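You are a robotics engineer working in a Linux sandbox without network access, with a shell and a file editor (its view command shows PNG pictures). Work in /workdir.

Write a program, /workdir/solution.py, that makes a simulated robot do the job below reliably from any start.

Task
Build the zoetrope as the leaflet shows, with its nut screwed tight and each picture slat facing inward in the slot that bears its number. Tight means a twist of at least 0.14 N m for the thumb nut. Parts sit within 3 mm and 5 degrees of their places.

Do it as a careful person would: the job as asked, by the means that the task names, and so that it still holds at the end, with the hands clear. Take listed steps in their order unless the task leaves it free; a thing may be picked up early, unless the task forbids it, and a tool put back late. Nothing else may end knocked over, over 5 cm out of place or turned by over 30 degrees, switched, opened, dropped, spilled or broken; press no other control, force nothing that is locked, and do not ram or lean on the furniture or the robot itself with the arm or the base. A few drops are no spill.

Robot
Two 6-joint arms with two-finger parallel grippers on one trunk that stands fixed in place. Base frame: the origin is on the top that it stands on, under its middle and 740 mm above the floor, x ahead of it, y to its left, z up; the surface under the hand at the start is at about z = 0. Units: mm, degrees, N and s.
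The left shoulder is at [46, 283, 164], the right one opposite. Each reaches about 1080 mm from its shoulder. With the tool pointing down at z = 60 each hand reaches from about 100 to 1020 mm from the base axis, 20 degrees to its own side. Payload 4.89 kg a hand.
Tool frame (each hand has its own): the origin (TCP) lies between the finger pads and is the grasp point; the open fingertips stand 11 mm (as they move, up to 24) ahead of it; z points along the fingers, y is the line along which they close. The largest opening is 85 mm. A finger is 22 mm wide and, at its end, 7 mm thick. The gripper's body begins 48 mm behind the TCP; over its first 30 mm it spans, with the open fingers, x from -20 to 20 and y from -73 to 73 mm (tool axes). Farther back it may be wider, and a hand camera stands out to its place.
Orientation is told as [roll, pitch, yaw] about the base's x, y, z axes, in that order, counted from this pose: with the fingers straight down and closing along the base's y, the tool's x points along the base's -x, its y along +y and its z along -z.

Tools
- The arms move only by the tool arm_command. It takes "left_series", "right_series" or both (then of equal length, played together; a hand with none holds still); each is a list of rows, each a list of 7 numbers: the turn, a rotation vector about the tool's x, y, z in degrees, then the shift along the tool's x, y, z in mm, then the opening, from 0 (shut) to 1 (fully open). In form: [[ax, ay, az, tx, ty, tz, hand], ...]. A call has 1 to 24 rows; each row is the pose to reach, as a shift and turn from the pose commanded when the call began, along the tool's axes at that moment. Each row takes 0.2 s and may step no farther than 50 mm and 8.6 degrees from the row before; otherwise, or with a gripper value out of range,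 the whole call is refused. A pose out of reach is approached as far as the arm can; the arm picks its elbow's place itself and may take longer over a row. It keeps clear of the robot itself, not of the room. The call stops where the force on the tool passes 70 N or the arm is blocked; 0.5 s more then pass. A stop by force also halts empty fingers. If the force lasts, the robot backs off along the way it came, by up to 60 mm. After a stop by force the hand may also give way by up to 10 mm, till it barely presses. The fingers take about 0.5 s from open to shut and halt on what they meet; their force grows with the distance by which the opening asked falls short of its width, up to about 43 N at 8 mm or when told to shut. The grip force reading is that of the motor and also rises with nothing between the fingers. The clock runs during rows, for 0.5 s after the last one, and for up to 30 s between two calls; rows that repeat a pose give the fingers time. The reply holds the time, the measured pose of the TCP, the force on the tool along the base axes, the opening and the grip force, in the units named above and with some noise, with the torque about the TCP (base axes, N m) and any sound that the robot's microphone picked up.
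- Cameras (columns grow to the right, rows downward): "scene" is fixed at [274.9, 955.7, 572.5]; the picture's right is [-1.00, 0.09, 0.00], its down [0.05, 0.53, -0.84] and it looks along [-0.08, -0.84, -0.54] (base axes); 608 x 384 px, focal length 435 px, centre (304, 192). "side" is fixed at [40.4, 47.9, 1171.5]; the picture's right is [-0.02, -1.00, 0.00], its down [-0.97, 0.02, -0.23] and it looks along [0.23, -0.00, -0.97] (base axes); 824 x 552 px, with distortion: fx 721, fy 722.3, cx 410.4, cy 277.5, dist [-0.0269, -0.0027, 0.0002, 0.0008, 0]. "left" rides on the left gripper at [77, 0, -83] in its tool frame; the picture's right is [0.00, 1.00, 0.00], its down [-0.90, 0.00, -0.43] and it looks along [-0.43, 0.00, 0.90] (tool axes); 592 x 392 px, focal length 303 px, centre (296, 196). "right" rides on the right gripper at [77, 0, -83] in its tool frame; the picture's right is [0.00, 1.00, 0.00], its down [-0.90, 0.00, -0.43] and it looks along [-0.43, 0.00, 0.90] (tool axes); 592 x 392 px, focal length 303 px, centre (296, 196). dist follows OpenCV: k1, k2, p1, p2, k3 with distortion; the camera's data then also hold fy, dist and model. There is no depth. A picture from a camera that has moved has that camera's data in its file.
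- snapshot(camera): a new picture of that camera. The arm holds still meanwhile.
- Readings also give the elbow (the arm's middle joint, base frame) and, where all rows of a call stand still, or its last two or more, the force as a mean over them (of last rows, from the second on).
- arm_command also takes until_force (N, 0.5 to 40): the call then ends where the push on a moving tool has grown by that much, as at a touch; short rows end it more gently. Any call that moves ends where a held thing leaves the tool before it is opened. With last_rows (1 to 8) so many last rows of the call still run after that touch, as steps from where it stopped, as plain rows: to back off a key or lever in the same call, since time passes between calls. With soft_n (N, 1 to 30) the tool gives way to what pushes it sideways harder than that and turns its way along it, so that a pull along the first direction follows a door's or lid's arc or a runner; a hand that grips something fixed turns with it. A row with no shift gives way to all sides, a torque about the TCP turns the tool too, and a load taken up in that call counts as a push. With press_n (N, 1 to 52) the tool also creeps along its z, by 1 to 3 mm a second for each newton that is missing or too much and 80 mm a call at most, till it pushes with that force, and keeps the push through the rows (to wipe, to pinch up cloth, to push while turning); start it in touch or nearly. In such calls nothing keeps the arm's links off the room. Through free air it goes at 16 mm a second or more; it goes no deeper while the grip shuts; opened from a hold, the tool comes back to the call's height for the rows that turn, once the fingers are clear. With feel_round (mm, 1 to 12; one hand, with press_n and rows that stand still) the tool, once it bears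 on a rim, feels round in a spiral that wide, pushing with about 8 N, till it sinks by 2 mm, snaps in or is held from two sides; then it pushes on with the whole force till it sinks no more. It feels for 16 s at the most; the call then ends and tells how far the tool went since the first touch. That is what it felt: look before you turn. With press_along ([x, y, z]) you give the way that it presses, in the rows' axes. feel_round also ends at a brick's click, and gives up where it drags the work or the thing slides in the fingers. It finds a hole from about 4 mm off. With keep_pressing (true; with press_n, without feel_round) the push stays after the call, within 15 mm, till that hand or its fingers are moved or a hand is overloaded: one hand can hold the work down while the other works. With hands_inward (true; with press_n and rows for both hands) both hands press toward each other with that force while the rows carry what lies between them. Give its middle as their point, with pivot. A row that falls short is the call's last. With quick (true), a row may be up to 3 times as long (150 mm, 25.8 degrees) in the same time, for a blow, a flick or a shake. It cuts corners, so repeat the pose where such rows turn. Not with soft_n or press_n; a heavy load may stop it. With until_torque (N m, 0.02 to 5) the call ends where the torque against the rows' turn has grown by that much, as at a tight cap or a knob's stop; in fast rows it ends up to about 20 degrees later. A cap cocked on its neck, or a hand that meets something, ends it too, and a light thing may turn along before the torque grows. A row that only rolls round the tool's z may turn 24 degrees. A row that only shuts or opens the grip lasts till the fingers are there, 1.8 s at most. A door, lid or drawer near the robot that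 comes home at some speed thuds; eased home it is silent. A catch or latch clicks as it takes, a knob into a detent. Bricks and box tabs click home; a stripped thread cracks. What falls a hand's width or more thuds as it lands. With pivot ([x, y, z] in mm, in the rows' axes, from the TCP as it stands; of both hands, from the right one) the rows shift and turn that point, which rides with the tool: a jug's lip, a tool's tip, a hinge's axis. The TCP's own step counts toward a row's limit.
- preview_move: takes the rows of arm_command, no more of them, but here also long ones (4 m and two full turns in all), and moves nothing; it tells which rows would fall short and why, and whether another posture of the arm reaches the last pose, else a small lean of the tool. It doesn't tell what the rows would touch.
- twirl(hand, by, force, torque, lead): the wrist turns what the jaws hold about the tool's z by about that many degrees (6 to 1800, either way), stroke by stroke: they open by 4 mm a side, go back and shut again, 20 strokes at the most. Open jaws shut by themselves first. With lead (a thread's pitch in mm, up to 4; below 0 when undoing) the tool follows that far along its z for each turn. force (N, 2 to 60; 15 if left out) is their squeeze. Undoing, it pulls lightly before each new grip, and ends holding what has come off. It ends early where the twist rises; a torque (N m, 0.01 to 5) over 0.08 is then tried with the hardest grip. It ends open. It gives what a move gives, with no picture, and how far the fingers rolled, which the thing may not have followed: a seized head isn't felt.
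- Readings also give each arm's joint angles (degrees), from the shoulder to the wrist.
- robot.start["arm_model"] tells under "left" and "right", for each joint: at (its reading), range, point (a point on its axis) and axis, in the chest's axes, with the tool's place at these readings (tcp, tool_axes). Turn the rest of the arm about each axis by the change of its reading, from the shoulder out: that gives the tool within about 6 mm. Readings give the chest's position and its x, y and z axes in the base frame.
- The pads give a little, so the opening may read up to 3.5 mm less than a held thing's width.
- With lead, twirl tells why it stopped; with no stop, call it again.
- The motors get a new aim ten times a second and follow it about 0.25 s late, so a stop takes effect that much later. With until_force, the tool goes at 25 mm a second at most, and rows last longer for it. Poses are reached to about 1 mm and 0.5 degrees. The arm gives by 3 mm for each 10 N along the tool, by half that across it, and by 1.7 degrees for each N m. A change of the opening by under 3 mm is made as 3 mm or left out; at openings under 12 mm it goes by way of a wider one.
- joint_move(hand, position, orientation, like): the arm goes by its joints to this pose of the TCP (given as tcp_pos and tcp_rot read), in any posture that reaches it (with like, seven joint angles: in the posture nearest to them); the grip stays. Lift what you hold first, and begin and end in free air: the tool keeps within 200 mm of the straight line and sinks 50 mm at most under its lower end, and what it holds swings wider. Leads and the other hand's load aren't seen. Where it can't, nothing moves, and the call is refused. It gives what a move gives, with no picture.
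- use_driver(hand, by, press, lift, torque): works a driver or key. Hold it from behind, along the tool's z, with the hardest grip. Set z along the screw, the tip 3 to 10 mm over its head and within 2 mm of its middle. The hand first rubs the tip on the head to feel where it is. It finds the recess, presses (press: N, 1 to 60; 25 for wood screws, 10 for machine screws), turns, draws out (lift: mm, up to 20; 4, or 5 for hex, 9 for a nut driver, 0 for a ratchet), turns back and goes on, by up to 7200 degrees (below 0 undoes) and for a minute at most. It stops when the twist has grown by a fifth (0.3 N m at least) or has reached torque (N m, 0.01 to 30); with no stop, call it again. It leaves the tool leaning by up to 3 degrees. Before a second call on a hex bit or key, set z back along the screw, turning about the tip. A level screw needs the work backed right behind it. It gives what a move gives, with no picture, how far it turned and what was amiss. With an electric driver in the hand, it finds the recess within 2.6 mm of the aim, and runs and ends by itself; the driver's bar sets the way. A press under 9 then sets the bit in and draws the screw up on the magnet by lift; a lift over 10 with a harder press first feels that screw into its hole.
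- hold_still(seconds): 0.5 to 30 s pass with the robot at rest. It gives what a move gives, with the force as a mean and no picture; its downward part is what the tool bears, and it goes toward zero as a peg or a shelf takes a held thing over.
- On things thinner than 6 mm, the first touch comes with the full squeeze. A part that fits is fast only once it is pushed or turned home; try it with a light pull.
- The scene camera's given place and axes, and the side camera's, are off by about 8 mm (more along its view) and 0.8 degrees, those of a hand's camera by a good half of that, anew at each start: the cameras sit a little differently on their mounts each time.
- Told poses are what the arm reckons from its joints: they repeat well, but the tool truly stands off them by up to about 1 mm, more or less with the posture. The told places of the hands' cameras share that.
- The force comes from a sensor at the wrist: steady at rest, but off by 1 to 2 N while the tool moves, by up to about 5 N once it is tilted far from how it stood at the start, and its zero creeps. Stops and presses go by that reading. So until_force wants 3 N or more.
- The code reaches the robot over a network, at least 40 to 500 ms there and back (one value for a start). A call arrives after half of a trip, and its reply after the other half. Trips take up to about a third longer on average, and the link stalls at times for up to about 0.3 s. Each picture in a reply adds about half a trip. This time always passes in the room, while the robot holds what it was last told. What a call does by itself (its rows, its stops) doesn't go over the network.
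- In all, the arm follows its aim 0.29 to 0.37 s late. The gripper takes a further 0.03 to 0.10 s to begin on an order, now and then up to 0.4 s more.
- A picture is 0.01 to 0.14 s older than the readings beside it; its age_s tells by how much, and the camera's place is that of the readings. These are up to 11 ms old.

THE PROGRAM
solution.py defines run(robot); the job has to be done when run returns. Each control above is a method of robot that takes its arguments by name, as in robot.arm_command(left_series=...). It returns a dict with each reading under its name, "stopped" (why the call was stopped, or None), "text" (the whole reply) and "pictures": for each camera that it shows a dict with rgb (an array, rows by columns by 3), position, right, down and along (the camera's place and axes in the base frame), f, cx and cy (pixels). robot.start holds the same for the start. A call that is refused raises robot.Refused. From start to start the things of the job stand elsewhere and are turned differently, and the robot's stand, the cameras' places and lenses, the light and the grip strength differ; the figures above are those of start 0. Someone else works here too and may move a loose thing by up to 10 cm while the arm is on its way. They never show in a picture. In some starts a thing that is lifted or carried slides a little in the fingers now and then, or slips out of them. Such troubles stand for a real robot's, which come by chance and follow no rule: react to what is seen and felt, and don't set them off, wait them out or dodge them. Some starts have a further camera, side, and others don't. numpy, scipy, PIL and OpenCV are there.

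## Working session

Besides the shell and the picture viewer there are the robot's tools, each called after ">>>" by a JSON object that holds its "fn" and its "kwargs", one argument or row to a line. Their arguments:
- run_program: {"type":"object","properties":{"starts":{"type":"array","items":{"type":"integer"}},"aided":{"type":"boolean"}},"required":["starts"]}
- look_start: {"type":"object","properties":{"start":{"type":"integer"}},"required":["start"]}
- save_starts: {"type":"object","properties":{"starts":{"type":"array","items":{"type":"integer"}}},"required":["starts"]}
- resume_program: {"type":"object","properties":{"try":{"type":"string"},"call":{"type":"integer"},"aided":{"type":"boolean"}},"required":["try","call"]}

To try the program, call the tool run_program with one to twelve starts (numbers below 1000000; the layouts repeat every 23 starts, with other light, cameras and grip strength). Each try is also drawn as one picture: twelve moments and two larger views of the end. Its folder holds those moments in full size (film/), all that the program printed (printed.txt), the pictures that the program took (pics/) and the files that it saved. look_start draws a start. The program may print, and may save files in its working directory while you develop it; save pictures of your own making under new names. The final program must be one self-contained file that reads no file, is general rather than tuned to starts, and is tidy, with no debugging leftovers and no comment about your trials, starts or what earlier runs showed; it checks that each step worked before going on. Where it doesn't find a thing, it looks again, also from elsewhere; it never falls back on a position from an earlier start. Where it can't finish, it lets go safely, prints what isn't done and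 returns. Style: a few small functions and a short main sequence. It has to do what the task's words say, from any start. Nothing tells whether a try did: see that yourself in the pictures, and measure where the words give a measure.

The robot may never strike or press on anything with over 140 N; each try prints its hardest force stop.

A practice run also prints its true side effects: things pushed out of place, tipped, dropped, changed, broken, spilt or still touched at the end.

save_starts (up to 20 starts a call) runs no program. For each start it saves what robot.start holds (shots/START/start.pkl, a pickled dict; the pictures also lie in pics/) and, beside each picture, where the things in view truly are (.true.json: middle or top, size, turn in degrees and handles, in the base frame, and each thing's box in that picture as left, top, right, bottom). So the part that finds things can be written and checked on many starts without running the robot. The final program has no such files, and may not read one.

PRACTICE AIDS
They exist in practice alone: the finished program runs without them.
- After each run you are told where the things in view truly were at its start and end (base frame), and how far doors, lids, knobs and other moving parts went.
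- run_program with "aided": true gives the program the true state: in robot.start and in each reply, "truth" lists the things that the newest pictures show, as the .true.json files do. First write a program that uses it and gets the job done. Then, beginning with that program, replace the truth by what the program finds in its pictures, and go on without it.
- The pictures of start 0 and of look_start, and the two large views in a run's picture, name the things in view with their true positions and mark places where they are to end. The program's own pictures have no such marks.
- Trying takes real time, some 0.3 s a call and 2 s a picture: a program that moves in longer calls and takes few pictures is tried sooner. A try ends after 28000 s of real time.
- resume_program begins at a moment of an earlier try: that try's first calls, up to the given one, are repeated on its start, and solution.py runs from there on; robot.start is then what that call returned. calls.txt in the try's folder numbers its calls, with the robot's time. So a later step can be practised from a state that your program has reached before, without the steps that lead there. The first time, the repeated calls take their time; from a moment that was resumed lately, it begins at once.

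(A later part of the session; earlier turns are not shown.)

```bash
cd /workdir; cut -c1-230 $(ls -d runs/*_start0 | tail -1)/log.txt | head -150
```

```text
0 #0 STEP finding the parts
5 #3 chose get a view right [420.0 -170.0 380.0 -0.00 25.0 0.00] cost 0 room 189.6
7 #5 spot right rack right <[268.0 -121.9 0.00 0.00 0.00 0.00]> 0.85
7 #5 spot hoop right <[290.0 -334.9 0.00 0.00 0.00 0.00]> 0.76
10 #6 chose get a view left [420.0 300.0 380.0 -0.00 25.0 0.00] cost 0 room 189.6
12 #8 spot left rack left <[274.0 252.3 0.00 0.00 0.00 0.00]> 0.84
12 #8 spot drum left <[320.0 435.3 0.00 0.00 0.00 0.00]> 0.97
12 #8 spot foot left <[300.0 35.3 0.00 0.00 0.00 0.00]> 0.93
12 #8 spot collar left <[148.0 117.3 0.00 0.00 0.00 0.00]> 0.91
12 #8 spot nut left <[160.0 -15.7 0.00 0.00 0.00 0.00]> 0.99
12 #8 chose get a view left [300.0 35.3 150.0 -151.8 0.00 0.00] cost 0 room 53.9
23 #11 measure foot left <[293.2 25.9 0.00 0.00 0.00 0.00]> support 0.28 moved 11.6
30 #13 chose get a view right [420.0 -170.0 380.0 -0.00 25.0 0.00] cost 0 room 101.0
32 #15 spot foot right <[295.0 39.5 0.00 0.00 0.00 0.00]> 0.96
35 #16 chose get a view left [295.0 39.5 150.0 -151.8 0.00 0.00] cost 0 room 53.9
42 #19 measure foot left <[293.3 25.7 0.00 0.00 0.00 0.00]> support 0.28 moved 14.0
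50 #21 chose get a view right [420.0 -170.0 380.0 -0.00 25.0 0.00] cost 0 room 101.0
52 #23 spot foot right <[295.0 40.7 0.00 0.00 0.00 0.00]> 0.99
54 #24 chose get a view left [295.0 40.7 150.0 -151.8 0.00 0.00] cost 0 room 53.9
61 #27 measure foot left <[293.3 26.3 0.00 0.00 0.00 0.00]> support 0.26 moved 14.5
61 #27 chose get a view left [420.0 300.0 380.0 -0.00 25.0 0.00] cost 0 room 50.6
70 #30 spot foot left <[300.0 30.8 0.00 0.00 0.00 0.00]> 0.92
72 #31 END cpu 4.20
```

```bash
cd /workdir; ls; ls src; wc -l src/*; cat build.py; cat src/p1_geometry.py src/p2_models.py
```

```text
build.py
exp_common.py
lib0.py
lib1.py
meas.py
mont.py
off.py
pics
runs
shots
solution.py
src
start0
t1.py
t2.py
t3.py
t4.py
v
collect.py
debug.py
p1_geometry.py
p2_models.py
p3_vision.py
p4_hand.py
p5_bench.py
p6_job.py
p7_main.py
   68 src/collect.py
   54 src/debug.py
   88 src/p1_geometry.py
  123 src/p2_models.py
  173 src/p3_vision.py
  109 src/p4_hand.py
  162 src/p5_bench.py
  275 src/p6_job.py
   14 src/p7_main.py
 1066 total
import sys,glob,ast
src=''.join(open(f).read() for f in sorted(glob.glob('/workdir/src/p[0-9]_*.py')))
if 'final' in sys.argv:
    drop=set()
    for n in ast.walk(ast.parse(src)):
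        if isinstance(n,ast.Expr) and isinstance(n.value,ast.Call) and getattr(n.value.func,'id','')=='note': drop|=set(range(n.lineno,n.end_lineno+1))
    src=''.join(l for i,l in enumerate(src.splitlines(True),1) if i not in drop)
else:
    src+=open('/workdir/src/debug.py').read()
    for f in sys.argv[1:]: src+=open(f).read()
compile(src,'solution.py','exec');open('/workdir/solution.py','w').write(src);print(len(src.splitlines()),'lines')
"""Builds the zoetrope: collar, drum and thumb nut on the spindle, twelve slats in their slots, hoop on top.

Only the hand cameras are used. Parts are found by matching edge models to the pictures.
Units: mm, degrees, N. A hand's pose is [x, y, z, yaw, pitch, roll]; a frame is a 4 x 4 matrix.
"""
import heapq
from collections import namedtuple
from copy import copy
from functools import partial

import cv2
import numpy as np
from numpy.linalg import inv, norm
from scipy.optimize import linear_sum_assignment
from scipy.spatial.transform import Rotation


class Trouble(Exception):
    """A step did not work."""


# ---------------------------------------------------------------- geometry

DOWN = np.diag([-1.0, 1.0, -1.0, 1.0])


def frame(x=0, y=0, z=0, yaw=0, pitch=0, roll=0):
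    matrix = np.eye(4)
    matrix[:3, :3] = Rotation.from_euler("ZYX", [yaw, pitch, roll], degrees=True).as_matrix()
    matrix[:3, 3] = x, y, z
    return matrix


def tool_frame(pose):
    return frame(*pose) @ DOWN


def carry(matrix, points):
    return points @ matrix[:3, :3].T + matrix[:3, 3]


def wrap(angle):
    return (angle + 180) % 360 - 180


def yaw_of(matrix):
    return np.degrees(np.arctan2(matrix[1, 0], matrix[0, 0]))


def tilt_of(matrix):
    return np.degrees(np.arccos(np.clip(matrix[2, 2], -1, 1)))


def apart(a, b):
    return norm(a[:3, 3] - b[:3, 3])


def raised(pose, height):
    return pose + [0, 0, height, 0, 0, 0]


def box(x, y, z, radius=0):
    """A solid as (frame, half sizes, radius of its upright edges), from three spans."""
    spans = np.array([x, y, z], float)
    return frame(*spans.mean(1)), np.ptp(spans, axis=1) / 2, radius


def cylinder(radius, z):
    return box((-radius, radius), (-radius, radius), z, radius)


def placed(matrix, solids):
    return [(matrix @ local, half, radius) for local, half, radius in solids]


def corners(solid):
    signs = np.array(np.meshgrid(*[(-1, 1)] * 3)).reshape(3, -1).T
    return carry(solid[0], signs * solid[1])


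def distance(solid, points):
    """How far the nearest of the points is from the solid; below zero inside it."""
    matrix, half, radius = solid
    x, y, z = (np.abs((points - matrix[:3, 3]) @ matrix[:3, :3]) - half + [radius, radius, 0]).T
    side = np.hypot(np.maximum(x, 0), np.maximum(y, 0)) + np.minimum(np.maximum(x, y), 0) - radius
    return np.min(np.hypot(np.maximum(side, 0), np.maximum(z, 0)) + np.minimum(np.maximum(side, z), 0))


# ---------------------------------------------------------------- what the parts look like

COLOURS = np.log([(.93, .33, .33), (.97, .53, .27), (1.04, .81, .26), (.75, .86, .34), (.36, .72, .42),
                  (.26, .74, .82), (.24, .56, .90), (.34, .47, 1.08), (.54, .41, 1.04), (.75, .36, .85),
                  (.94, .39, .67), (.64, .45, .37)])  # of the numbers 1 to 12, against cream
# A tint weighs the step in log colour from inside an edge to outside it; a clear edge gives 1 or more.
DARK, BROWN, RED = np.array([1., 1., 1.]), np.array([-3., 3.7, 0.]), np.array([-2., 2., 0.])
BRASS, STEEL = np.array([0., -2.5, 2.5]), np.array([7., 0., -7.])


def edge(points, along, outward, tint, wall=0):
    """Rows of [point, tangent, outward normal, tint, height of the wall below that may stand in its way]."""
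    columns = np.broadcast_arrays(points, along, outward, tint)
    return np.column_stack([*columns, np.full(len(points), wall)]).astype(float)


def ring(radius, z, tint, count=48, wall=0, at=(0, 0), inward=False):
    angle = 2 * np.pi * (np.arange(count) + .5) / count
    out = np.column_stack([np.cos(angle), np.sin(angle), 0 * angle])
    return edge(radius * out + [*at, z], np.cross([0, 0, 1], out), -out if inward else out, tint, wall)


def line(a, b, outward, tint, count, wall=0):
    a, b = np.array(a, float), np.array(b, float)
    return edge(a + np.outer((np.arange(count) + 1) / (count + 1), b - a), (b - a) / norm(b - a), outward, tint, wall)


def rectangle(x, y, z, tint, counts, wall=0):
    return np.vstack([line((s * x, -y, z), (s * x, y, z), (s, 0, 0), tint, counts[0], wall) for s in (-1, 1)]
                     + [line((-x, s * y, z), (x, s * y, z), (0, s, 0), tint, counts[1], wall) for s in (-1, 1)])


def turned(edges, matrix):
    turn = matrix[:3, :3].T
    return np.hstack([carry(matrix, edges[:, :3]), edges[:, 3:6] @ turn, edges[:, 6:9] @ turn, edges[:, 9:]])


def against_cream(number):
    colour = COLOURS[number - 1]
    return -2.5 * colour / (colour @ colour)


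def slot(number, radius=86.3, z=6):
    """In the drum's frame: where that number's slat stands, its x pointing outward."""
    return frame(yaw=30 - 30 * number) @ frame(radius, 0, z)


def drum_edges():
    discs = [turned(ring(12.1, 0, against_cream(n), 16), slot(n, 57.25)) for n in range(1, 13)]
    slots = [turned(rectangle(2.2, 18.3, 0, DARK, (5, 1)), slot(n, z=19.6)) for n in range(1, 13)]
    return np.vstack(discs + slots)


def slat_edges(number=None):
    """The picture side, which faces -x: its coloured band and the cream field below."""
    band = against_cream(number) if number else np.array([.7, 1., 1.])
    parts = [line((-2, -17.5, 65.7), (-2, 17.5, 65.7), (0, 0, -1), band, 10),
             line((-2, -17.5, 94), (-2, 17.5, 94), (0, 0, 1), -DARK - (band - band.mean()), 10)]
    for s in (-1, 1):
        parts.append(line((-2, s * 17.5, 65.7), (-2, s * 17.5, 94), (0, s, 0), band.mean() - band, 8))
        parts.append(line((-2, s * 17.5, 22), (-2, s * 17.5, 65.7), (0, s, 0), -DARK, 12))
    return np.vstack(parts)


EDGES = {
    "foot": ring(74.7, 10.5, BROWN, 96, wall=3),
    "collar": np.vstack([ring(18, 14, STEEL, 32), ring(5.2, 14, DARK, 16)]),
    "nut": ring(15, 15, BRASS, 32, wall=15),
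    "drum": drum_edges(),
    "hoop": np.vstack([ring(97, 20, RED, 64, wall=20), ring(80, 20, RED, 64, wall=20, inward=True)]),
    "rack": rectangle(109, 57.5, 20, BROWN, (12, 22), wall=20),
}
RACK_SLOTS = [frame(x, y, 5) for x in (-95, 0, 95) for y in (-32, 32)]
RACK_FRONT = np.vstack([EDGES["rack"]] + [turned(slat_edges()[::2], place) for place in RACK_SLOTS])
DRUM_OUTLINE = np.vstack([ring(96, 19.6, DARK, 36, wall=19.6), ring(74, 6, -DARK, 36), ring(14, 26, BRASS, 8, wall=20)])


# ---------------------------------------------------------------- what takes up room

def points_of(*edges):
    return np.vstack(edges)[:, :3]


def rings(*circles, at=(0, 0)):
    return points_of(*(ring(radius, z, DARK, int(radius * .7) + 4, at=at) for radius, z in circles))


def grid(*axes):
    return np.array(np.meshgrid(*axes), float).reshape(3, -1).T


SURFACE = {
    "foot": rings((75, 11), (60, 20), (42, 30), (24, 38), (24, 50), *((5, z) for z in range(58, 101, 7))),
    "collar": rings((18, 14), (18, 5)),
    "nut": rings((15, 16), (15, 5), (4, 19)),
    "drum": rings((96, 20), (96, 10), (96, 0), (78, 20), (14, 26)),
    "hoop": rings((97, 20), (97, 0), (80, 20), (80, 0)),
    "rack": np.vstack([points_of(rectangle(109, 57.5, 20, DARK, (14, 28))),
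                       grid(np.linspace(-109, 109, 13), np.linspace(-57.5, 57.5, 7), [20])]),
    "slat": np.vstack([grid([-2, 2], range(-18, 19, 6), [0, 95]), grid([-2, 2], [-18, 18], range(7, 95, 8))]),
}
SOLID = {
    "foot": [cylinder(75, (0, 20)), cylinder(24, (0, 50)), cylinder(5, (0, 100))],
    "collar": [cylinder(18, (0, 14))], "nut": [cylinder(15, (0, 19))],
    "drum": [cylinder(96, (0, 20))], "hoop": [cylinder(97, (0, 20))],
    "rack": [box((-109, 109), (-57.5, 57.5), (0, 20))], "slat": [box((-2, 2), (-18, 18), (0, 95))],
}
FIXTURES = np.vstack([
    grid(range(-45, 76, 10), range(-35, 36, 10), range(5, 116, 22)),  # the camera mast's clamp
    rings((50, 10), (50, 30), *((30, z) for z in range(130, 500, 20))),  # the mast
    *(rings(*((78, z) for z in range(10, 250, 25)), at=(60, y)) for y in (-420, 420)),  # the arms' bases
    grid([450], range(-350, 431, 20), range(0, 261, 20)) @ [[1, 0, 0], [0, 1, 0], [.6, 0, 1]],  # the leaflet's side
])
HAND_BODY = [box((-20, 20), (-73, 73), (-78, -48)), cylinder(44, (-140, -78)), cylinder(58, (-300, -140)),
             box((-65, -30), (-25, 25), (-125, -80)), box((30, 94), (-16, 16), (-104, -70))]
SHOULDER = cylinder(80, (0, 210))


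def kind_of(name):
    """Slats go by their numbers, other things by their names."""
    return "slat" if isinstance(name, int) else name.split()[-1]
```

```bash
cd /workdir; cat src/p3_vision.py src/p4_hand.py
```

```text
# ---------------------------------------------------------------- seeing

CAMERA = frame(76.84, 0, -83.14, 90, 0, -25.55)  # in the tool's frame
MOUNT_PLAY = np.array([5, 5, 7, .5, .5, .5])  # how far a camera may sit off, in its own axes
ON_TABLE = np.array([20, 20, 0, 10, 0, 0])  # how far a fit may move a thing: x, y, z, yaw, pitch, roll


class View:
    """A hand camera's picture in log colour, with a mask of what is hidden."""

    def __init__(self, hand, picture, screens):
        self.hand, self.focal = hand, picture["f"]
        self.centre = np.array([picture["cx"], picture["cy"]]) - .5
        self.told = np.eye(4)
        self.told[:3, :3] = Rotation.from_matrix(np.transpose([picture[k] for k in ("right", "down", "along")])).as_matrix()
        self.told[:3, 3] = picture["position"] - hand.camera_bias
        self.tool = self.told @ inv(CAMERA)
        self.image = np.log(cv2.GaussianBlur(picture["rgb"].astype(np.float32), (0, 0), .7) + 6)
        self.fingers = self.mask(placed(self.tool, fingers(hand.read("finger_gap"))))
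        self.hidden = self.fingers | self.mask(screens)

    def unscreened(self):
        """The same picture, for what isn't behind the slats."""
        view = copy(self)
        view.hidden = self.fingers
        return view

    def eye(self):
        return (self.told @ self.hand.mount)[:3, 3]

    def project(self, points, mount=None):
        local = carry(inv(self.told @ (self.hand.mount if mount is None else mount)), points)
        return self.focal * local[..., :2] / np.maximum(local[..., 2:], 5) + self.centre

    def mask(self, solids):
        mask = np.zeros(self.image.shape[:2], np.uint8)
        for solid in solids:
            cv2.fillConvexPoly(mask, cv2.convexHull(self.project(corners(solid)).round().astype(np.int32)), 1)
        mask[[0, -1]] = mask[:, [0, -1]] = 1
        return cv2.dilate(mask, np.ones((7, 7), np.uint8)) > 0

    def lookup(self, table, pixels):
        column, row = np.moveaxis(pixels.round().astype(int), -1, 0)
        return table[np.clip(row, 0, table.shape[0] - 1), np.clip(column, 0, table.shape[1] - 1)]

    def sample(self, pixels):
        return cv2.remap(self.image, pixels.astype(np.float32), None, cv2.INTER_LINEAR, borderMode=cv2.BORDER_REPLICATE)

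    def colour(self, points):
        """The median log colour at those of the points that show, or None."""
        pixels = self.project(points)
        shown = ~self.lookup(self.hidden, pixels)
        return np.median(self.lookup(self.image, pixels[shown]), 0) if shown.mean() > .5 else None


def outline(edges, eye):
    """The edges' points as seen from the eye: where a wall faces it, the foot of that wall."""
    facing = ((eye[..., None, :] - edges[:, :3]) * edges[:, 6:9]).sum(-1) > 0
    return edges[:, :3] - (facing * edges[:, 12])[..., None] * [0, 0, 1]


def scan(view, edges, base, shifts, width):
    """For each shift of the base frame, the share of the edges that the picture bears out."""
    edges = turned(edges, base)
    points = outline(edges, view.eye() - shifts) + shifts[:, None]
    inner, outer = (view.project(points + side * width * edges[:, 6:9]) for side in (-1, 1))
    shown = ~view.lookup(view.hidden, inner) & ~view.lookup(view.hidden, outer)
    step = ((view.lookup(view.image, outer) - view.lookup(view.image, inner)) * edges[:, 9:12]).sum(-1)
    return (np.clip(step, -.5, 1) * shown).sum(1) / np.maximum(shown.sum(1), .5 * len(edges))


def search(view, edges, base, span, step, yaws=(0,), allowed=None):
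    """The best matching frame within a span (x, y) of the base frame, and its score."""
    axes = [np.arange(-reach, reach + .1, step) for reach in span]
    shifts = np.array(np.meshgrid(*axes, [0])).reshape(3, -1).T
    if allowed:
        shifts = shifts[allowed(shifts + base[:3, 3])]
    best = -1, base
    for yaw in yaws:
        for part in np.array_split(shifts, len(shifts) // 2000 + 1) if len(shifts) else ():
            scores = scan(view, edges, base @ frame(yaw=yaw), part, max(1.5, .9 * step))
            if scores.max() > best[0]:
                best = scores.max(), frame(*part[scores.argmax()]) @ base @ frame(yaw=yaw)
    return best


def match(view, edges, matrix, reach):
    """Pairs each visible model point with the clearest fitting edge within reach (pixels) along its normal."""
    points = outline(edges, carry(inv(matrix), view.eye()))
    pixels, ahead, beyond = (view.project(carry(matrix, points + shift)) for shift in (0, edges[:, 3:6], edges[:, 6:9]))
    along = (ahead - pixels) / norm(ahead - pixels, axis=1, keepdims=True)
    normal = along[:, ::-1] * [-1, 1]
    normal *= np.sign(((beyond - pixels) * normal).sum(1, keepdims=True))
    offsets = np.arange(-reach - 1, reach + 1.1, .25)
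    across = pixels[:, None] + offsets[:, None] * normal[:, None]
    profile = sum(view.sample(across + side * along[:, None]) for side in (-1, 0, 1)) / 3
    slope = ((profile[:, 8:] - profile[:, :-8]) * edges[:, None, 9:12]).sum(-1)
    peak = np.clip(slope.argmax(1), 1, slope.shape[1] - 2)
    before, top, after = (slope[np.arange(len(peak)), peak + k] for k in (-1, 0, 1))
    offset = offsets[4:][peak] + .125 * (before - after) / np.minimum(before - 2 * top + after, -1e-6)
    shown = ~view.lookup(view.hidden, pixels)
    good = shown & (top > .25) & (top >= before) & (top >= after)
    return points[good], (pixels + offset[:, None] * normal)[good], normal[good], shown.sum()


def fit(views, edges, start, freedom, tune=False, reaches=(6, 4, 2.5, 2)):
    """Moves a model from its start until it lies on the pictures' edges; with tune, the camera's mount too.

    Returns the frame and the share of the visible model points that lie on an edge.
    """
    hand = views[0].hand
    scale = np.r_[freedom, MOUNT_PLAY * tune]
    free = np.flatnonzero(scale)
    state = np.zeros(12)

    def misses(state, pairs):
        matrix, mount = start @ frame(*state[:6]), frame(*state[6:]) if tune else hand.mount
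        return np.concatenate([((view.project(carry(matrix, points), mount) - pixels) * normals).sum(1)
                               for view, (points, pixels, normals, _) in zip(views, pairs)])

    for reach in reaches:
        if tune:
            hand.mount = frame(*state[6:])
        pairs = [match(view, edges, start @ frame(*state[:6]), reach) for view in views]
        for _ in range(4):
            miss = misses(state, pairs)
            slopes = np.transpose([(misses(state + .01 * np.eye(12)[k], pairs) - miss) / .01 for k in free])
            weighted = slopes.T / (1 + (miss / (reach / 4)) ** 2)
            prior = scale[free] ** -2.0
            state[free] -= np.linalg.solve(weighted @ slopes + np.diag(prior), weighted @ miss + prior * state[free])
    if tune:
        hand.mount = frame(*state[6:])
    shown = max(sum(pair[3] for pair in pairs), .3 * len(edges) * len(views))
    return start @ frame(*state[:6]), (np.abs(misses(state, pairs)) < 1).sum() / shown


def unlikeness(colour):
    """How far a log colour, taken against cream, is from each number's colour."""
    difference = colour - COLOURS
    return norm(difference - .7 * difference.mean(1, keepdims=True), axis=1)


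def number_drum(view, drum):
    """Turns the drum's frame by whole slots until each disc has its number's colour."""
    cream = view.colour(carry(drum, ring(36, 6, DARK)[:, :3]))
    discs = [view.colour(carry(drum @ slot(n, 57.25), ring(10, 0, DARK, 16)[:, :3])) for n in range(1, 13)]
    costs = np.zeros(12)
    for k, colour in enumerate(discs):
        if colour is not None and cream is not None:
            costs += np.roll(np.minimum(unlikeness(colour - cream), .6), -k)
    return drum @ frame(yaw=30 * costs.argmin())


def band_colour(view, slat):
    def patch(ys, zs):
        return view.colour(carry(slat, np.array([(-2, y, z) for y in ys for z in zs])))
    band, cream = (patch((-14, -12, 12, 14), zs) for zs in (range(70, 91, 4), range(48, 63, 3)))
    return None if band is None or cream is None else band - cream


def fingers(gap):
    half = gap / 2
    tip = finger_tip(gap)
    return [box((-x, x), (side * inner, side * outer), z) for side in (-1, 1) for x, inner, outer, z in (
        (11, half, half + 8, (tip - 38, tip)), (11, half, half + 15, (tip - 45, tip - 18)),
        (18, half, half + 24, (-48, tip - 38)), (18, half, half / 2 + 48, (-48, tip / 2 - 44)))]


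def finger_tip(gap):
    """How far ahead of the TCP the fingertips stand at that opening."""
    return np.sqrt(57 ** 2 - (gap / 2 - 7) ** 2) - 33.2


# ---------------------------------------------------------------- moving

def waypoints(start, poses, step, turn):
    """Poses along straight lines, no more than step (mm) and turn (degrees) apart."""
    path = []
    for pose in poses:
        change = pose - start
        count = int(max(1, np.ceil(norm(change[:3]) / step), np.ceil(np.abs(change[3:]).sum() / turn)))
        path += [start + change * (k + 1) / count for k in range(count)]
        start = pose
    return path


class Hand:
    """One arm with its gripper and camera. Both hands share the newest readings."""

    def __init__(self, robot, side, readings):
        self.robot, self.side, self.readings = robot, side, readings
        self.sign = 1 if side == "left" else -1
        self.base = np.array([60, 420 * self.sign, 164])
        self.rest = np.array([520, 350, 380, 0, 0, 0] if side == "left" else [450, -300, 380, 0, 0, 0], float)
        self.mount = np.eye(4)  # how the camera sits off its told place
        self.camera_bias = readings["pictures"][side]["position"] - (self.tool() @ CAMERA)[:3, 3]
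        self.gap = 85  # the opening asked for
        self.load = self.grip = None  # what it holds, and that thing's frame in the tool's

    def read(self, name):
        return self.readings[f"{self.side}_{name}"]

    def pose(self):
        """The measured pose; its yaw counts whole turns as the last joint does."""
        roll, pitch, yaw = self.read("tcp_rot")
        joints = self.read("joint angles")
        turned_to = self.sign * (joints[6] - joints[0])
        return np.array([*self.read("tcp_pos"), turned_to + wrap(yaw - turned_to), pitch, roll])

    def tool(self):
        return tool_frame(self.pose())

    def heading(self, tool):
        """Where the arm points, seen from above, with the tool in that frame."""
        x, y, _ = carry(tool, np.array([0, 0, -242])) - self.base
        return np.degrees(np.arctan2(y, x) + self.sign * np.arcsin(127 / max(np.hypot(x, y), 127)))

    def pose_for(self, tool):
        """The pose of a tool frame, with the yaw that the last joint can take."""
        yaw, pitch, roll = Rotation.from_matrix((tool @ DOWN)[:3, :3]).as_euler("ZYX", degrees=True)
        heading = self.heading(tool)
        return np.array([*tool[:3, 3], heading + wrap(yaw - heading), pitch, roll])

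    def twist(self, pose):
        return abs(pose[3] - self.heading(tool_frame(pose)))

    def solids(self, pose, gap):
        tool = tool_frame(pose)
        shoulder = frame(*self.base, self.heading(tool) - 90 * self.sign, 90)
        return placed(tool, fingers(gap) + HAND_BODY), placed(shoulder, [SHOULDER])

    def rows(self, origin, path):
        steps = [inv(tool_frame(origin)) @ tool_frame(pose) for pose in path]
        return {f"{self.side}_series": [[*Rotation.from_matrix(step[:3, :3]).as_rotvec(degrees=True).tolist(),
                                         *step[:3, 3].tolist(), self.gap / 85] for step in steps]}

    def call(self, control, **arguments):
        reply = getattr(self.robot, control)(**arguments)
        self.readings.update(reply)
        return reply["stopped"]

    def reaches(self, poses):
        rows = self.rows(self.pose(), waypoints(self.pose(), poses, 400, 80))
        return "every row is in reach" in self.robot.preview_move(**rows)["text"]

    def move(self, *poses):
        """Through free air; anything else is trouble."""
        origin = self.pose()
        path = waypoints(origin, poses, 45, 8.4)
        for first in range(0, len(path), 24):
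            stopped = self.call("arm_command", **self.rows(origin, path[first:first + 24]))
            origin = path[first:first + 24][-1]
            self.check_load()
            if stopped:
                raise Trouble(f"the {self.side} arm stopped: {stopped}")
        if np.abs(self.pose() - poses[-1]).max() > 5:
            raise Trouble(f"the {self.side} arm fell short of its aim")

    def feel(self, pose, force):
        """Slowly toward a pose; True if it touched something on the way."""
        stopped = self.call("arm_command", **self.rows(self.pose(), waypoints(self.pose(), [pose], 10, 4)), until_force=force)
        note("feel", self.side, self.pose() - pose, self.read("ft_force"), stopped)
        self.check_load()
        return bool(stopped)

    def set_gap(self, gap):
        self.gap = gap
        self.call("arm_command", **self.rows(self.pose(), [self.pose()] * 3))

    def release(self, gap):
        self.load = self.grip = None
        self.set_gap(gap)

    def holds(self, name):
        return abs(self.read("finger_gap") - GRIPS[kind_of(name)].width) < 2.5

    def check_load(self):
        if self.load and not self.holds(self.load):
            name, self.load = self.load, None
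            raise Trouble(f"the {kind_of(name)} slipped out of the fingers")
```

```bash
cd /workdir; cat src/p5_bench.py src/p6_job.py src/p7_main.py
```

```text
# ---------------------------------------------------------------- the bench: where things are, and how to get there

Grip = namedtuple("Grip", "width opening")  # the fingers' gap when they hold it, and when they pass it
GRIPS = {"collar": Grip(35, 52), "nut": Grip(29.5, 44), "drum": Grip(27.5, 48), "hoop": Grip(16.5, 40),
         "slat": Grip(4, 20), "foot": Grip(47.5, 66)}
ROUGH = dict(EDGES, foot=EDGES["foot"][::3], drum=DRUM_OUTLINE, hoop=EDGES["hoop"][::2])
LOOKOUTS = {"left": [(420, 300, 380, 0, 25), (330, 90, 330, 0, 25), (360, 330, 350, -70, 20), (300, 60, 300, -150, 10)],
            "right": [(420, -170, 380, 0, 25), (330, 50, 330, 0, 25), (360, -280, 350, 70, 20), (300, 0, 300, 150, 10)]}


class Bench:
    def __init__(self, robot):
        self.robot = robot
        readings = dict(robot.start)
        self.hands = self.left, self.right = [Hand(robot, side, readings) for side in ("left", "right")]
        self.things = {}  # name: frame, of all that is not in a hand
        self.seated = []  # the slats in the drum

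    def put(self, name, matrix):
        self.things[name] = matrix
        if name == "drum":
            self.things.update({number: matrix @ slot(number) for number in self.seated})

    def solids(self, names):
        return [solid for name in names for solid in placed(self.things[name], SOLID[kind_of(name)])]

    def clearance(self, hand, poses, gap, load=None, grip=None, ignore=()):
        """The least room that the hand, its load and the arm's shoulder have at these poses."""
        things = np.vstack([[9999, 0, 0]] + [carry(matrix, SURFACE[kind_of(name)]) for name, matrix in self.things.items()
                                             if name != load and name not in ignore])
        everything = np.vstack([things, FIXTURES])
        least = np.inf
        for pose in poses:
            body, shoulder = hand.solids(pose, gap)
            body += placed(tool_frame(pose) @ grip, SOLID[kind_of(load)]) if load and grip is not None else []
            near = np.vstack([[9999, 0, 0], everything[norm(everything - pose[:3], axis=1) < 260]])
            least = min(least, distance(shoulder[0], things), *(distance(solid, near) for solid in body))
        return least

    def route(self, hand, target):
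        """Up, across and down: the lowest way with room to spare."""
        start, best = hand.pose(), None
        gap = hand.read("finger_gap") if hand.load else max(hand.gap, hand.read("finger_gap"))
        for lift in range(0, 300, 25):
            height = max(start[2], target[2]) + lift
            ends = [raised(pose, height - pose[2]) for pose in (start, target)]
            room = self.clearance(hand, [ends[0]] + waypoints(ends[0], ends[1:], 20, 15), gap, hand.load, hand.grip)
            if best is None or room > best[0] + 3:
                best = room, ends
            if room > 15 or height > 330:
                break
        if best[0] < 3:
            raise Trouble(f"there is no clear way for the {hand.side} hand")
        return [end for end, pose in zip(best[1], (start, target)) if end[2] > pose[2] + 1] + [target]

    def park(self, hand):
        if norm(hand.pose()[:3] - hand.rest[:3]) > 10:
            hand.move(*self.route(hand, np.r_[hand.rest[:3], hand.pose()[3:] if hand.load else hand.rest[3:]]))

    def make_way(self, hand):
        self.park(self.right if hand is self.left else self.left)

    def travel(self, hand, target):
        self.make_way(hand)
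        hand.move(*self.route(hand, np.array(target, float)))

    def choose(self, options, room, what):
        """The cheapest of (cost, hand, poses, ...) that has room and is in reach; tight ones count as dearer."""
        queue = [(option[0], k, None, option) for k, option in enumerate(options)
                 if all(option[1].twist(pose) < 166 for pose in option[2])]
        heapq.heapify(queue)
        while queue:
            cost, k, space, option = heapq.heappop(queue)
            hand, poses = option[1:3]
            if space is None:
                space = room(*option[1:])
                if space > 2:
                    heapq.heappush(queue, (cost + 3 * max(0, 12 - space), k, space, option))
                continue
            self.make_way(hand)
            if hand.reaches([raised(poses[0], 100), *poses]):
                note("chose", what, hand.side, poses[0], "cost", cost, "room", space)
                return option[1:]
            note("unreachable", hand.side, poses)
        raise Trouble(f"there is no way to {what}")

    def look(self, hand):
        picture = self.robot.snapshot(camera=hand.side)["pictures"][hand.side]
        return View(hand, picture, self.solids(name for name in self.things if kind_of(name) == "slat"))

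    def look_from(self, hand, poses):
        """A picture from the first of these poses that will do."""
        options = [(5 * k, hand, [hand.pose_for(tool_frame(pose))]) for k, pose in enumerate(poses)]
        _, (pose,) = self.choose(options, lambda hand, poses: self.clearance(hand, poses, hand.gap), "get a view")
        self.travel(hand, pose)
        return self.look(hand)

    def measure(self, view, name, span=40):
        """Updates a thing's frame from a picture, if it shows near where it was; tells whether it did."""
        kind, found = kind_of(name), self.things[name]
        if kind == "slat":
            found, support = fit([view.unscreened()], slat_edges(name), found, [5, 5, 0, 0, 0, 0])
        else:
            found = search(view, ROUGH[kind], found, (span, span), 3)[1]
            found = search(view, ROUGH[kind], found, (3, 3), 1)[1]
            if kind == "drum":
                found = number_drum(view, search(view, EDGES[kind], found, (2, 2), 2, range(-14, 16, 2))[1])
            freedom = ON_TABLE if kind in ("drum", "rack") else ON_TABLE * [1, 1, 1, 0, 1, 1]
            found, support = fit([view], EDGES[kind], found, freedom)
        note("measure", name, view.hand.side, found, "support", support, "moved", apart(found, self.things[name]))
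        if support > .4:
            self.put(name, found)
        return support > .4

    def spot(self, view, name):
        """Looks for a thing all over the table in one picture; tells whether it is there."""
        kind = kind_of(name)
        taken = [(matrix, SOLID[kind_of(other)][0]) for other, matrix in self.things.items()
                 if other != name and kind_of(other) in ("drum", "rack", "foot")]

        def allowed(points):
            free = (points[:, 0] < 520) & (np.abs(points[:, 1]) < 680)
            for matrix, (_, half, radius) in taken:
                local = np.abs(carry(inv(matrix), points)[:, :2])
                free &= norm(local, axis=1) > radius if radius else (local > half[:2]).any(1)
            return free & (np.sign(points[:, 1] - 85) == view.hand.sign if kind == "rack" else True)

        step = {"collar": 3, "nut": 4, "rack": 6}.get(kind, 5)
        score, found = search(view, ROUGH[kind], frame(290, view.eye()[1]), (250, 420), step,
                              range(-20, 21, 5) if kind == "rack" else (0,), allowed)
        note("spot", name, view.hand.side, found, score)
        if score > {"collar": .72, "nut": .8}.get(kind, .6):
            self.put(name, found)
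            return True
        return False

    def find(self, name, hands):
        """Looks for a thing from one lookout after another."""
        self.things.pop(name, None)
        for poses in zip(*(LOOKOUTS[hand.side] for hand in hands)):
            for hand, pose in zip(hands, poses):
                if self.spot(self.look_from(hand, [np.r_[pose, 0]]), name):
                    return
        raise Trouble(f"the {name} is nowhere to be seen")

    def nearest_hands(self, name):
        """The free hands, the one on the thing's side first."""
        side = self.things[name][1, 3] - 40 if name in self.things else 0
        return sorted((hand for hand in self.hands if not hand.load), key=lambda hand: -hand.sign * side)

    def inspect(self, hand, name, viewpoints):
        """Measures a thing from close by, searching for it if it is no longer there; returns the picture."""
        for _ in range(3):
            before = self.things[name]
            view = self.look_from(hand, viewpoints(before))
            if not self.measure(view, name):
                self.find(name, self.nearest_hands(name))
            elif apart(before, self.things[name]) < 15:
                return view
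        raise Trouble(f"the {name} can't be made out")


# ---------------------------------------------------------------- getting to know the cameras and the parts

SPINDLE_TIP, COLLAR_SEAT, DRUM_SEAT, NUT_START, SLOT_DEPTH, HOOP_SEAT = 100, 50, 64, 98, 14, 157


def above(height, yaw, aside=0):
    """Viewpoints over a thing: about that yaw first, then others."""
    return lambda thing: [np.r_[carry(frame(*thing[:2, 3], height, yaw + turn), np.array([0, aside, 0])), yaw + turn, 0, 0]
                          for turn in (0, 25, -25, 60, -60, 120, -120)]


def calibrate(bench, hand, name, height):
    """Finds how the hand's camera sits, by seeing one thing from all round and from two heights."""
    for _ in range(3):
        middle = hand.heading(bench.things[name] @ frame(z=height) @ DOWN)
        views, places = [], []
        for turn, lift, aside in ((-110, 0, 0), (0, 0, 0), (110, 0, 0), (55, 130, -110), (-55, 130, 110)):
            views.append(bench.inspect(hand, name, above(height + lift, middle + turn, aside)))
            places.append(bench.things[name])
        start = places[1].copy()
        start[:3, 3] = np.mean([place[:3, 3] for place in places[:3]], 0)
        found, support = fit(views, EDGES[name], start, ON_TABLE * [1, 1, 1, name == "drum", 1, 1], True, (16, 12, 7, 4, 2.5, 2))
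        each = [fit([view], EDGES[name], found, [5, 5, 0, 0, 0, 0])[0] for view in views]
        note("calibrate", hand.side, name, found, hand.mount, support, [apart(place, found) for place in each])
        if support > .6 and max(apart(place, found) for place in each) < 1.5:
            return bench.put(name, found)
    raise Trouble(f"the {hand.side} camera's views of the {name} don't agree")


def read_rack(bench, hand):
    """The frame and band colour of each slat in the hand's rack."""
    name = f"{hand.side} rack"
    rack, yaw = bench.things[name], yaw_of(bench.things[name])
    views = [bench.look_from(hand, [np.r_[carry(rack, np.array([x, -hand.sign * y, 165])), yaw, 0, 0] for y in (25, 50, 0)]).unscreened()
             for x in (-95, 5)]
    rack = search(views[0], RACK_FRONT, rack, (30, 10), 2, (-3, -1.5, 0, 1.5, 3))[1]
    rack, support = fit(views, RACK_FRONT, rack, ON_TABLE)
    slats = [rack @ place for place in RACK_SLOTS]
    colours = [band_colour(views[k > 3], slat) for k, slat in enumerate(slats)]
    note("rack", rack, support)
    if support < .3 or any(colour is None for colour in colours):
        raise Trouble(f"the slats in the {name} can't be read")
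    bench.put(name, rack)
    return list(zip(slats, colours))


def survey(bench):
    bench.things.clear()
    for hand in bench.hands:
        hand.move(np.r_[hand.pose()[:2], 380, hand.pose()[3:]])
    for hand, names in ((bench.right, ("right rack", "hoop")), (bench.left, ("left rack", "drum", "foot", "collar", "nut"))):
        view = bench.look_from(hand, [np.r_[LOOKOUTS[hand.side][0], 0]])
        for name in names:
            if not bench.spot(view, name):
                bench.find(name, [hand] if "rack" in name else bench.hands)
        bench.things.update({n: bench.things[names[0]] @ place for n, place in enumerate(RACK_SLOTS, 4 - 3 * hand.sign)})
    slats = []
    for hand in bench.hands:
        calibrate(bench, hand, "foot", 150)
        slats += read_rack(bench, hand)
    costs = np.array([unlikeness(colour) for _, colour in slats])
    for k, index in zip(*linear_sum_assignment(costs)):
        if costs[k, index] > .6:
            raise Trouble("a slat's colour fits no number")
        bench.put(int(index) + 1, slats[k][0])


# ---------------------------------------------------------------- picking up

def grasps(name):
    """(cost, the tool's frame in the thing's) for the ways to take hold of it."""
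    def tool(z, pitch=0, back=0):
        return frame(z=z, pitch=pitch) @ frame(z=back) @ DOWN

    kind, turns = kind_of(name), range(0, 360, 15)
    if kind == "slat":
        return [(abs(pitch), frame(yaw=yaw) @ frame(z=72) @ tool(0, pitch, 15)) for yaw in (90, -90) for pitch in (0, 10, 20, -10, 30)]
    if kind == "drum":
        return [(abs(pitch - 30) / 2, frame(yaw=yaw) @ frame(pitch / 6) @ tool(z, pitch))
                for yaw in turns for pitch, z in ((15, 33), (25, 33), (35, 33), (45, 32))]
    if kind == "hoop":
        return [(0, frame(yaw=yaw) @ frame(88.5, yaw=side) @ tool(25.5)) for yaw in turns for side in (90, -90)]
    leans = {"collar": ((0, 24.5), (15, 26.5), (-15, 26.5)), "nut": ((0, 24.5),), "foot": ((0, 60),)}[kind]
    return [(2 * abs(pitch), frame(yaw=yaw) @ frame(pitch / 4) @ tool(z, pitch)) for yaw in turns for pitch, z in leans]


def plan_grasp(bench, name, hands, target=None):
    """The hand and the grasp for a thing; with a target, one that also serves to put it there."""
    thing, opening = bench.things[name], GRIPS[kind_of(name)].opening
    options = []
    for rank, hand in enumerate(hands):
        for cost, grasp in grasps(name):
            poses = [hand.pose_for(place @ grasp) for place in (thing, target) if place is not None]
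            options.append((cost + 40 * rank + hand.twist(poses[0]) / 15, hand, poses, grasp))

    def room(hand, poses, grasp):
        return bench.clearance(hand, [raised(pose, lift) for pose in poses for lift in (0, 15, 35, 60, 100)], opening, name)

    hand, _, grasp = bench.choose(options, room, f"take the {kind_of(name)}")
    return hand, grasp


def viewpoints(hand, name, grasp):
    """From where to measure a thing that is about to be taken."""
    if kind_of(name) == "slat":
        return lambda slat: [hand.pose_for(slat @ frame(x, y, z) @ DOWN)
                             for x, z in ((-10, 145), (5, 160), (20, 190)) for y in (0, -35, 35, -70, 70)]
    return lambda thing: [raised(hand.pose_for(thing @ grasp), lift) for lift in (90, 120, 160, 200)]


def take(bench, name, hands=None, target=None):
    """Picks a thing up and returns the hand that holds it."""
    kind = kind_of(name)
    if name not in bench.things:
        bench.find(name, bench.nearest_hands(name))
    for _ in range(3):
        planned = bench.things[name]
        hand, grasp = plan_grasp(bench, name, hands or bench.nearest_hands(name), target)
        hand.gap = GRIPS[kind].opening
        bench.inspect(hand, name, viewpoints(hand, name, grasp))
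        if apart(planned, bench.things[name]) < 8 and abs(wrap(yaw_of(planned) - yaw_of(bench.things[name]))) < 5:
            break
    else:
        raise Trouble(f"the {kind} doesn't stay in its place")
    pose = hand.pose_for(bench.things[name] @ grasp)
    bench.travel(hand, raised(pose, 50))
    hand.move(raised(pose, 38 if kind == "slat" else 26))
    if hand.feel(pose, 8) and hand.pose()[2] > pose[2] + 3:
        raise Trouble(f"the fingers met something on their way to the {kind}")
    before = hand.tool()
    hand.set_gap(0)
    note("closed", name, hand.read("finger_gap"), hand.read("grasp_force"), inv(hand.tool()) @ before)
    if not hand.holds(name):
        raise Trouble(f"the fingers missed the {kind}")
    # The fingers centre the thing along their line; across it, it lies as it was found.
    hand.load, hand.grip = name, inv(grasp)
    hand.grip[[0, 2], 3] = (inv(hand.tool()) @ bench.things.pop(name))[[0, 2], 3]
    return hand


def check_grip(hand, view):
    """Measures anew how a round part lies in the fingers."""
    view = view.unscreened()
    kind = kind_of(hand.load)
    freedom = [5, 5, 5, 5 * (kind == "drum"), 5, 5] if kind in ("drum", "hoop") else [5, 5, 0, 0, 0, 0]
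    found, support = fit([view], EDGES[kind], view.tool @ hand.grip, freedom, reaches=(10, 6, 4, 2.5, 2))
    note("grip", hand.load, hand.grip, "seen", inv(view.tool) @ found, support,
         "free", inv(view.tool) @ fit([view], EDGES[kind], found, [5, 5, 5, 0, 5, 5])[0])
    if support > .4:
        hand.grip = inv(view.tool) @ found


# ---------------------------------------------------------------- putting in place

def bring(bench, hand, target, lift):
    """Carries a round part to a height over its place, turned as suits the arm; returns that turn."""
    turns = [frame(yaw=yaw) for yaw in range(0, 360, 15)]
    options = [(abs(pose[3] - hand.pose()[3]) / 10 + hand.twist(pose) / 20, hand, [pose], turn)
               for turn in turns for pose in [hand.pose_for(target @ turn @ inv(hand.grip))]]
    _, (pose,), turn = bench.choose(
        options, lambda hand, poses, _: bench.clearance(hand, [poses[0], raised(poses[0], lift)], GRIPS[hand.load].opening,
                                                        ignore=("foot", "collar", "drum", *bench.seated)),
        f"put the {hand.load} on")
    bench.travel(hand, raised(pose, lift))
    return turn


def lower(hand, target, rim, probes, force=5):
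    """Lowers the load to its place; where it stands on the rim, that far up, tries beside it."""
    for x, y in probes:
        pose = hand.pose_for(target @ frame(x, y) @ inv(hand.grip))
        hand.move(raised(pose, max(rim + 3, hand.pose()[2] - pose[2] - 5)))
        hand.feel(raised(pose, -4), force)
        short = hand.pose()[2] - pose[2]
        if 3 < short < rim - 4:
            hand.feel(raised(hand.pose(), -short - 4), 3 * force)
            short = hand.pose()[2] - pose[2]
        note("lower", hand.load, (x, y), "short", short)
        if abs(short) < 3:
            return
        hand.move(raised(hand.pose(), max(0, rim - short) + 4))
    raise Trouble(f"the {kind_of(hand.load)} won't go into its place")


def let_go(bench, hand, lift=45):
    name = hand.load
    bench.put(name, hand.tool() @ hand.grip)
    hand.release(GRIPS[kind_of(name)].opening)
    hand.move(raised(hand.pose(), lift))


def on_spindle(bench, height):
    return frame(*bench.things["foot"][:2, 3], height)


ROUND_PROBES = [(0, 0)] + [(r * np.cos(a), r * np.sin(a)) for r, n in ((1.6, 6), (3.2, 10)) for a in np.arange(n) * 2 * np.pi / n]


def mount_collar(bench):
    hand = take(bench, "collar", [bench.left, bench.right])
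    turn = bring(bench, hand, on_spindle(bench, COLLAR_SEAT), 65)
    view = bench.look(hand)
    if not bench.measure(view, "foot"):
        raise Trouble("the foot is not where it was")
    check_grip(hand, view)
    lower(hand, on_spindle(bench, COLLAR_SEAT) @ turn, SPINDLE_TIP - COLLAR_SEAT, ROUND_PROBES)
    let_go(bench, hand, 70)


def mount_drum(bench):
    bench.inspect(bench.left, "foot", above(150, bench.left.pose()[3]))
    hand = take(bench, "drum", [bench.left])
    turn = bring(bench, hand, on_spindle(bench, DRUM_SEAT), 55)
    check_grip(hand, bench.look(hand))
    lower(hand, on_spindle(bench, DRUM_SEAT) @ turn, SPINDLE_TIP - DRUM_SEAT, ROUND_PROBES)
    let_go(bench, hand, 70)
    bench.put("drum", on_spindle(bench, DRUM_SEAT) @ frame(yaw=yaw_of(bench.things["drum"])))


def tune_cameras(bench):
    for hand in bench.hands:
        calibrate(bench, hand, "drum", 180)


def mount_nut(bench):
    hand = bench.right if bench.right.load else take(bench, "nut", [bench.right, bench.left])
    turn = bring(bench, hand, frame(*bench.things["drum"][:2, 3], NUT_START), 25)
    view = bench.look(hand)
    if not bench.measure(view, "drum", 9):
        raise Trouble("the drum is not where it was")
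    check_grip(hand, view)
    lower(hand, frame(*bench.things["drum"][:2, 3], NUT_START) @ turn, 2, ROUND_PROBES, 4)
    hand.load = None
    for _ in range(5):
        stopped = hand.call("twirl", hand=hand.side, by=720, lead=1.25, force=20, torque=.2)
        note("twirl", hand.pose(), stopped)
        if stopped:
            break
    bench.put("nut", frame(*bench.things["drum"][:2, 3], 91))
    hand.release(44)
    hand.move(raised(hand.pose(), 50))


SLOT_PROBES = [(0, 0), (1.5, 0), (-1.5, 0), (0, 2), (0, -2), (1.5, 2), (-1.5, 2), (1.5, -2), (-1.5, -2)]


def set_slat(bench, number):
    hand = take(bench, number, target=bench.things["drum"] @ slot(number))
    hand.move(raised(hand.pose(), 35))
    bench.travel(hand, raised(hand.pose_for(bench.things["drum"] @ slot(number) @ inv(hand.grip)), SLOT_DEPTH + 22))
    view = bench.look(hand)
    if not bench.measure(view, "drum", 9):
        raise Trouble("the drum is not where it was")
    drum = fit([view], EDGES["drum"], bench.things["drum"], [5, 5, 5, 5, 3, 3])[0]
    note("drum6", drum, "slot shift", inv(bench.things["drum"] @ slot(number, z=20)) @ drum @ slot(number, z=20))
    lower(hand, bench.things["drum"] @ slot(number), SLOT_DEPTH, SLOT_PROBES)
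    bench.seated.append(number)
    let_go(bench, hand)


def mount_hoop(bench):
    hand = take(bench, "hoop")
    turn = bring(bench, hand, frame(*bench.things["drum"][:2, 3], HOOP_SEAT), 35)
    view = bench.look(hand)
    bench.measure(view, "drum", 9)
    check_grip(hand, view)
    pose = hand.pose_for(frame(*bench.things["drum"][:2, 3], HOOP_SEAT) @ turn @ inv(hand.grip))
    hand.move(raised(pose, 20))
    hand.feel(raised(pose, -15), 5)
    note("hoop", hand.tool() @ hand.grip)
    let_go(bench, hand)
    view = bench.look_from(hand, above(300, hand.pose()[3])(bench.things["drum"])).unscreened()
    note("hoop seen", *fit([view], EDGES["hoop"], bench.things["hoop"], [5, 5, 5, 0, 5, 5]), bench.things["drum"])


def run(robot):
    bench = Bench(robot)
    steps = [("finding the parts", survey), ("the collar", mount_collar), ("the drum", mount_drum), ("cameras", tune_cameras), ("the nut", mount_nut)]
    steps += [(f"slat {n}", partial(set_slat, number=n)) for n in (10, 11, 12, 1, 2, 3, 4, 5, 6, 7, 8, 9)]
    steps += [("the hoop", mount_hoop)]
    for k, (what, step) in enumerate(steps):
        note("STEP", what)
        try:
            step(bench)
        except (Trouble, robot.Refused) as trouble:
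            print(f"Stopped because {trouble}. Not done: {', '.join(what for what, _ in steps[k:])}.")
            break
    for hand in bench.hands:
        bench.park(hand)
```

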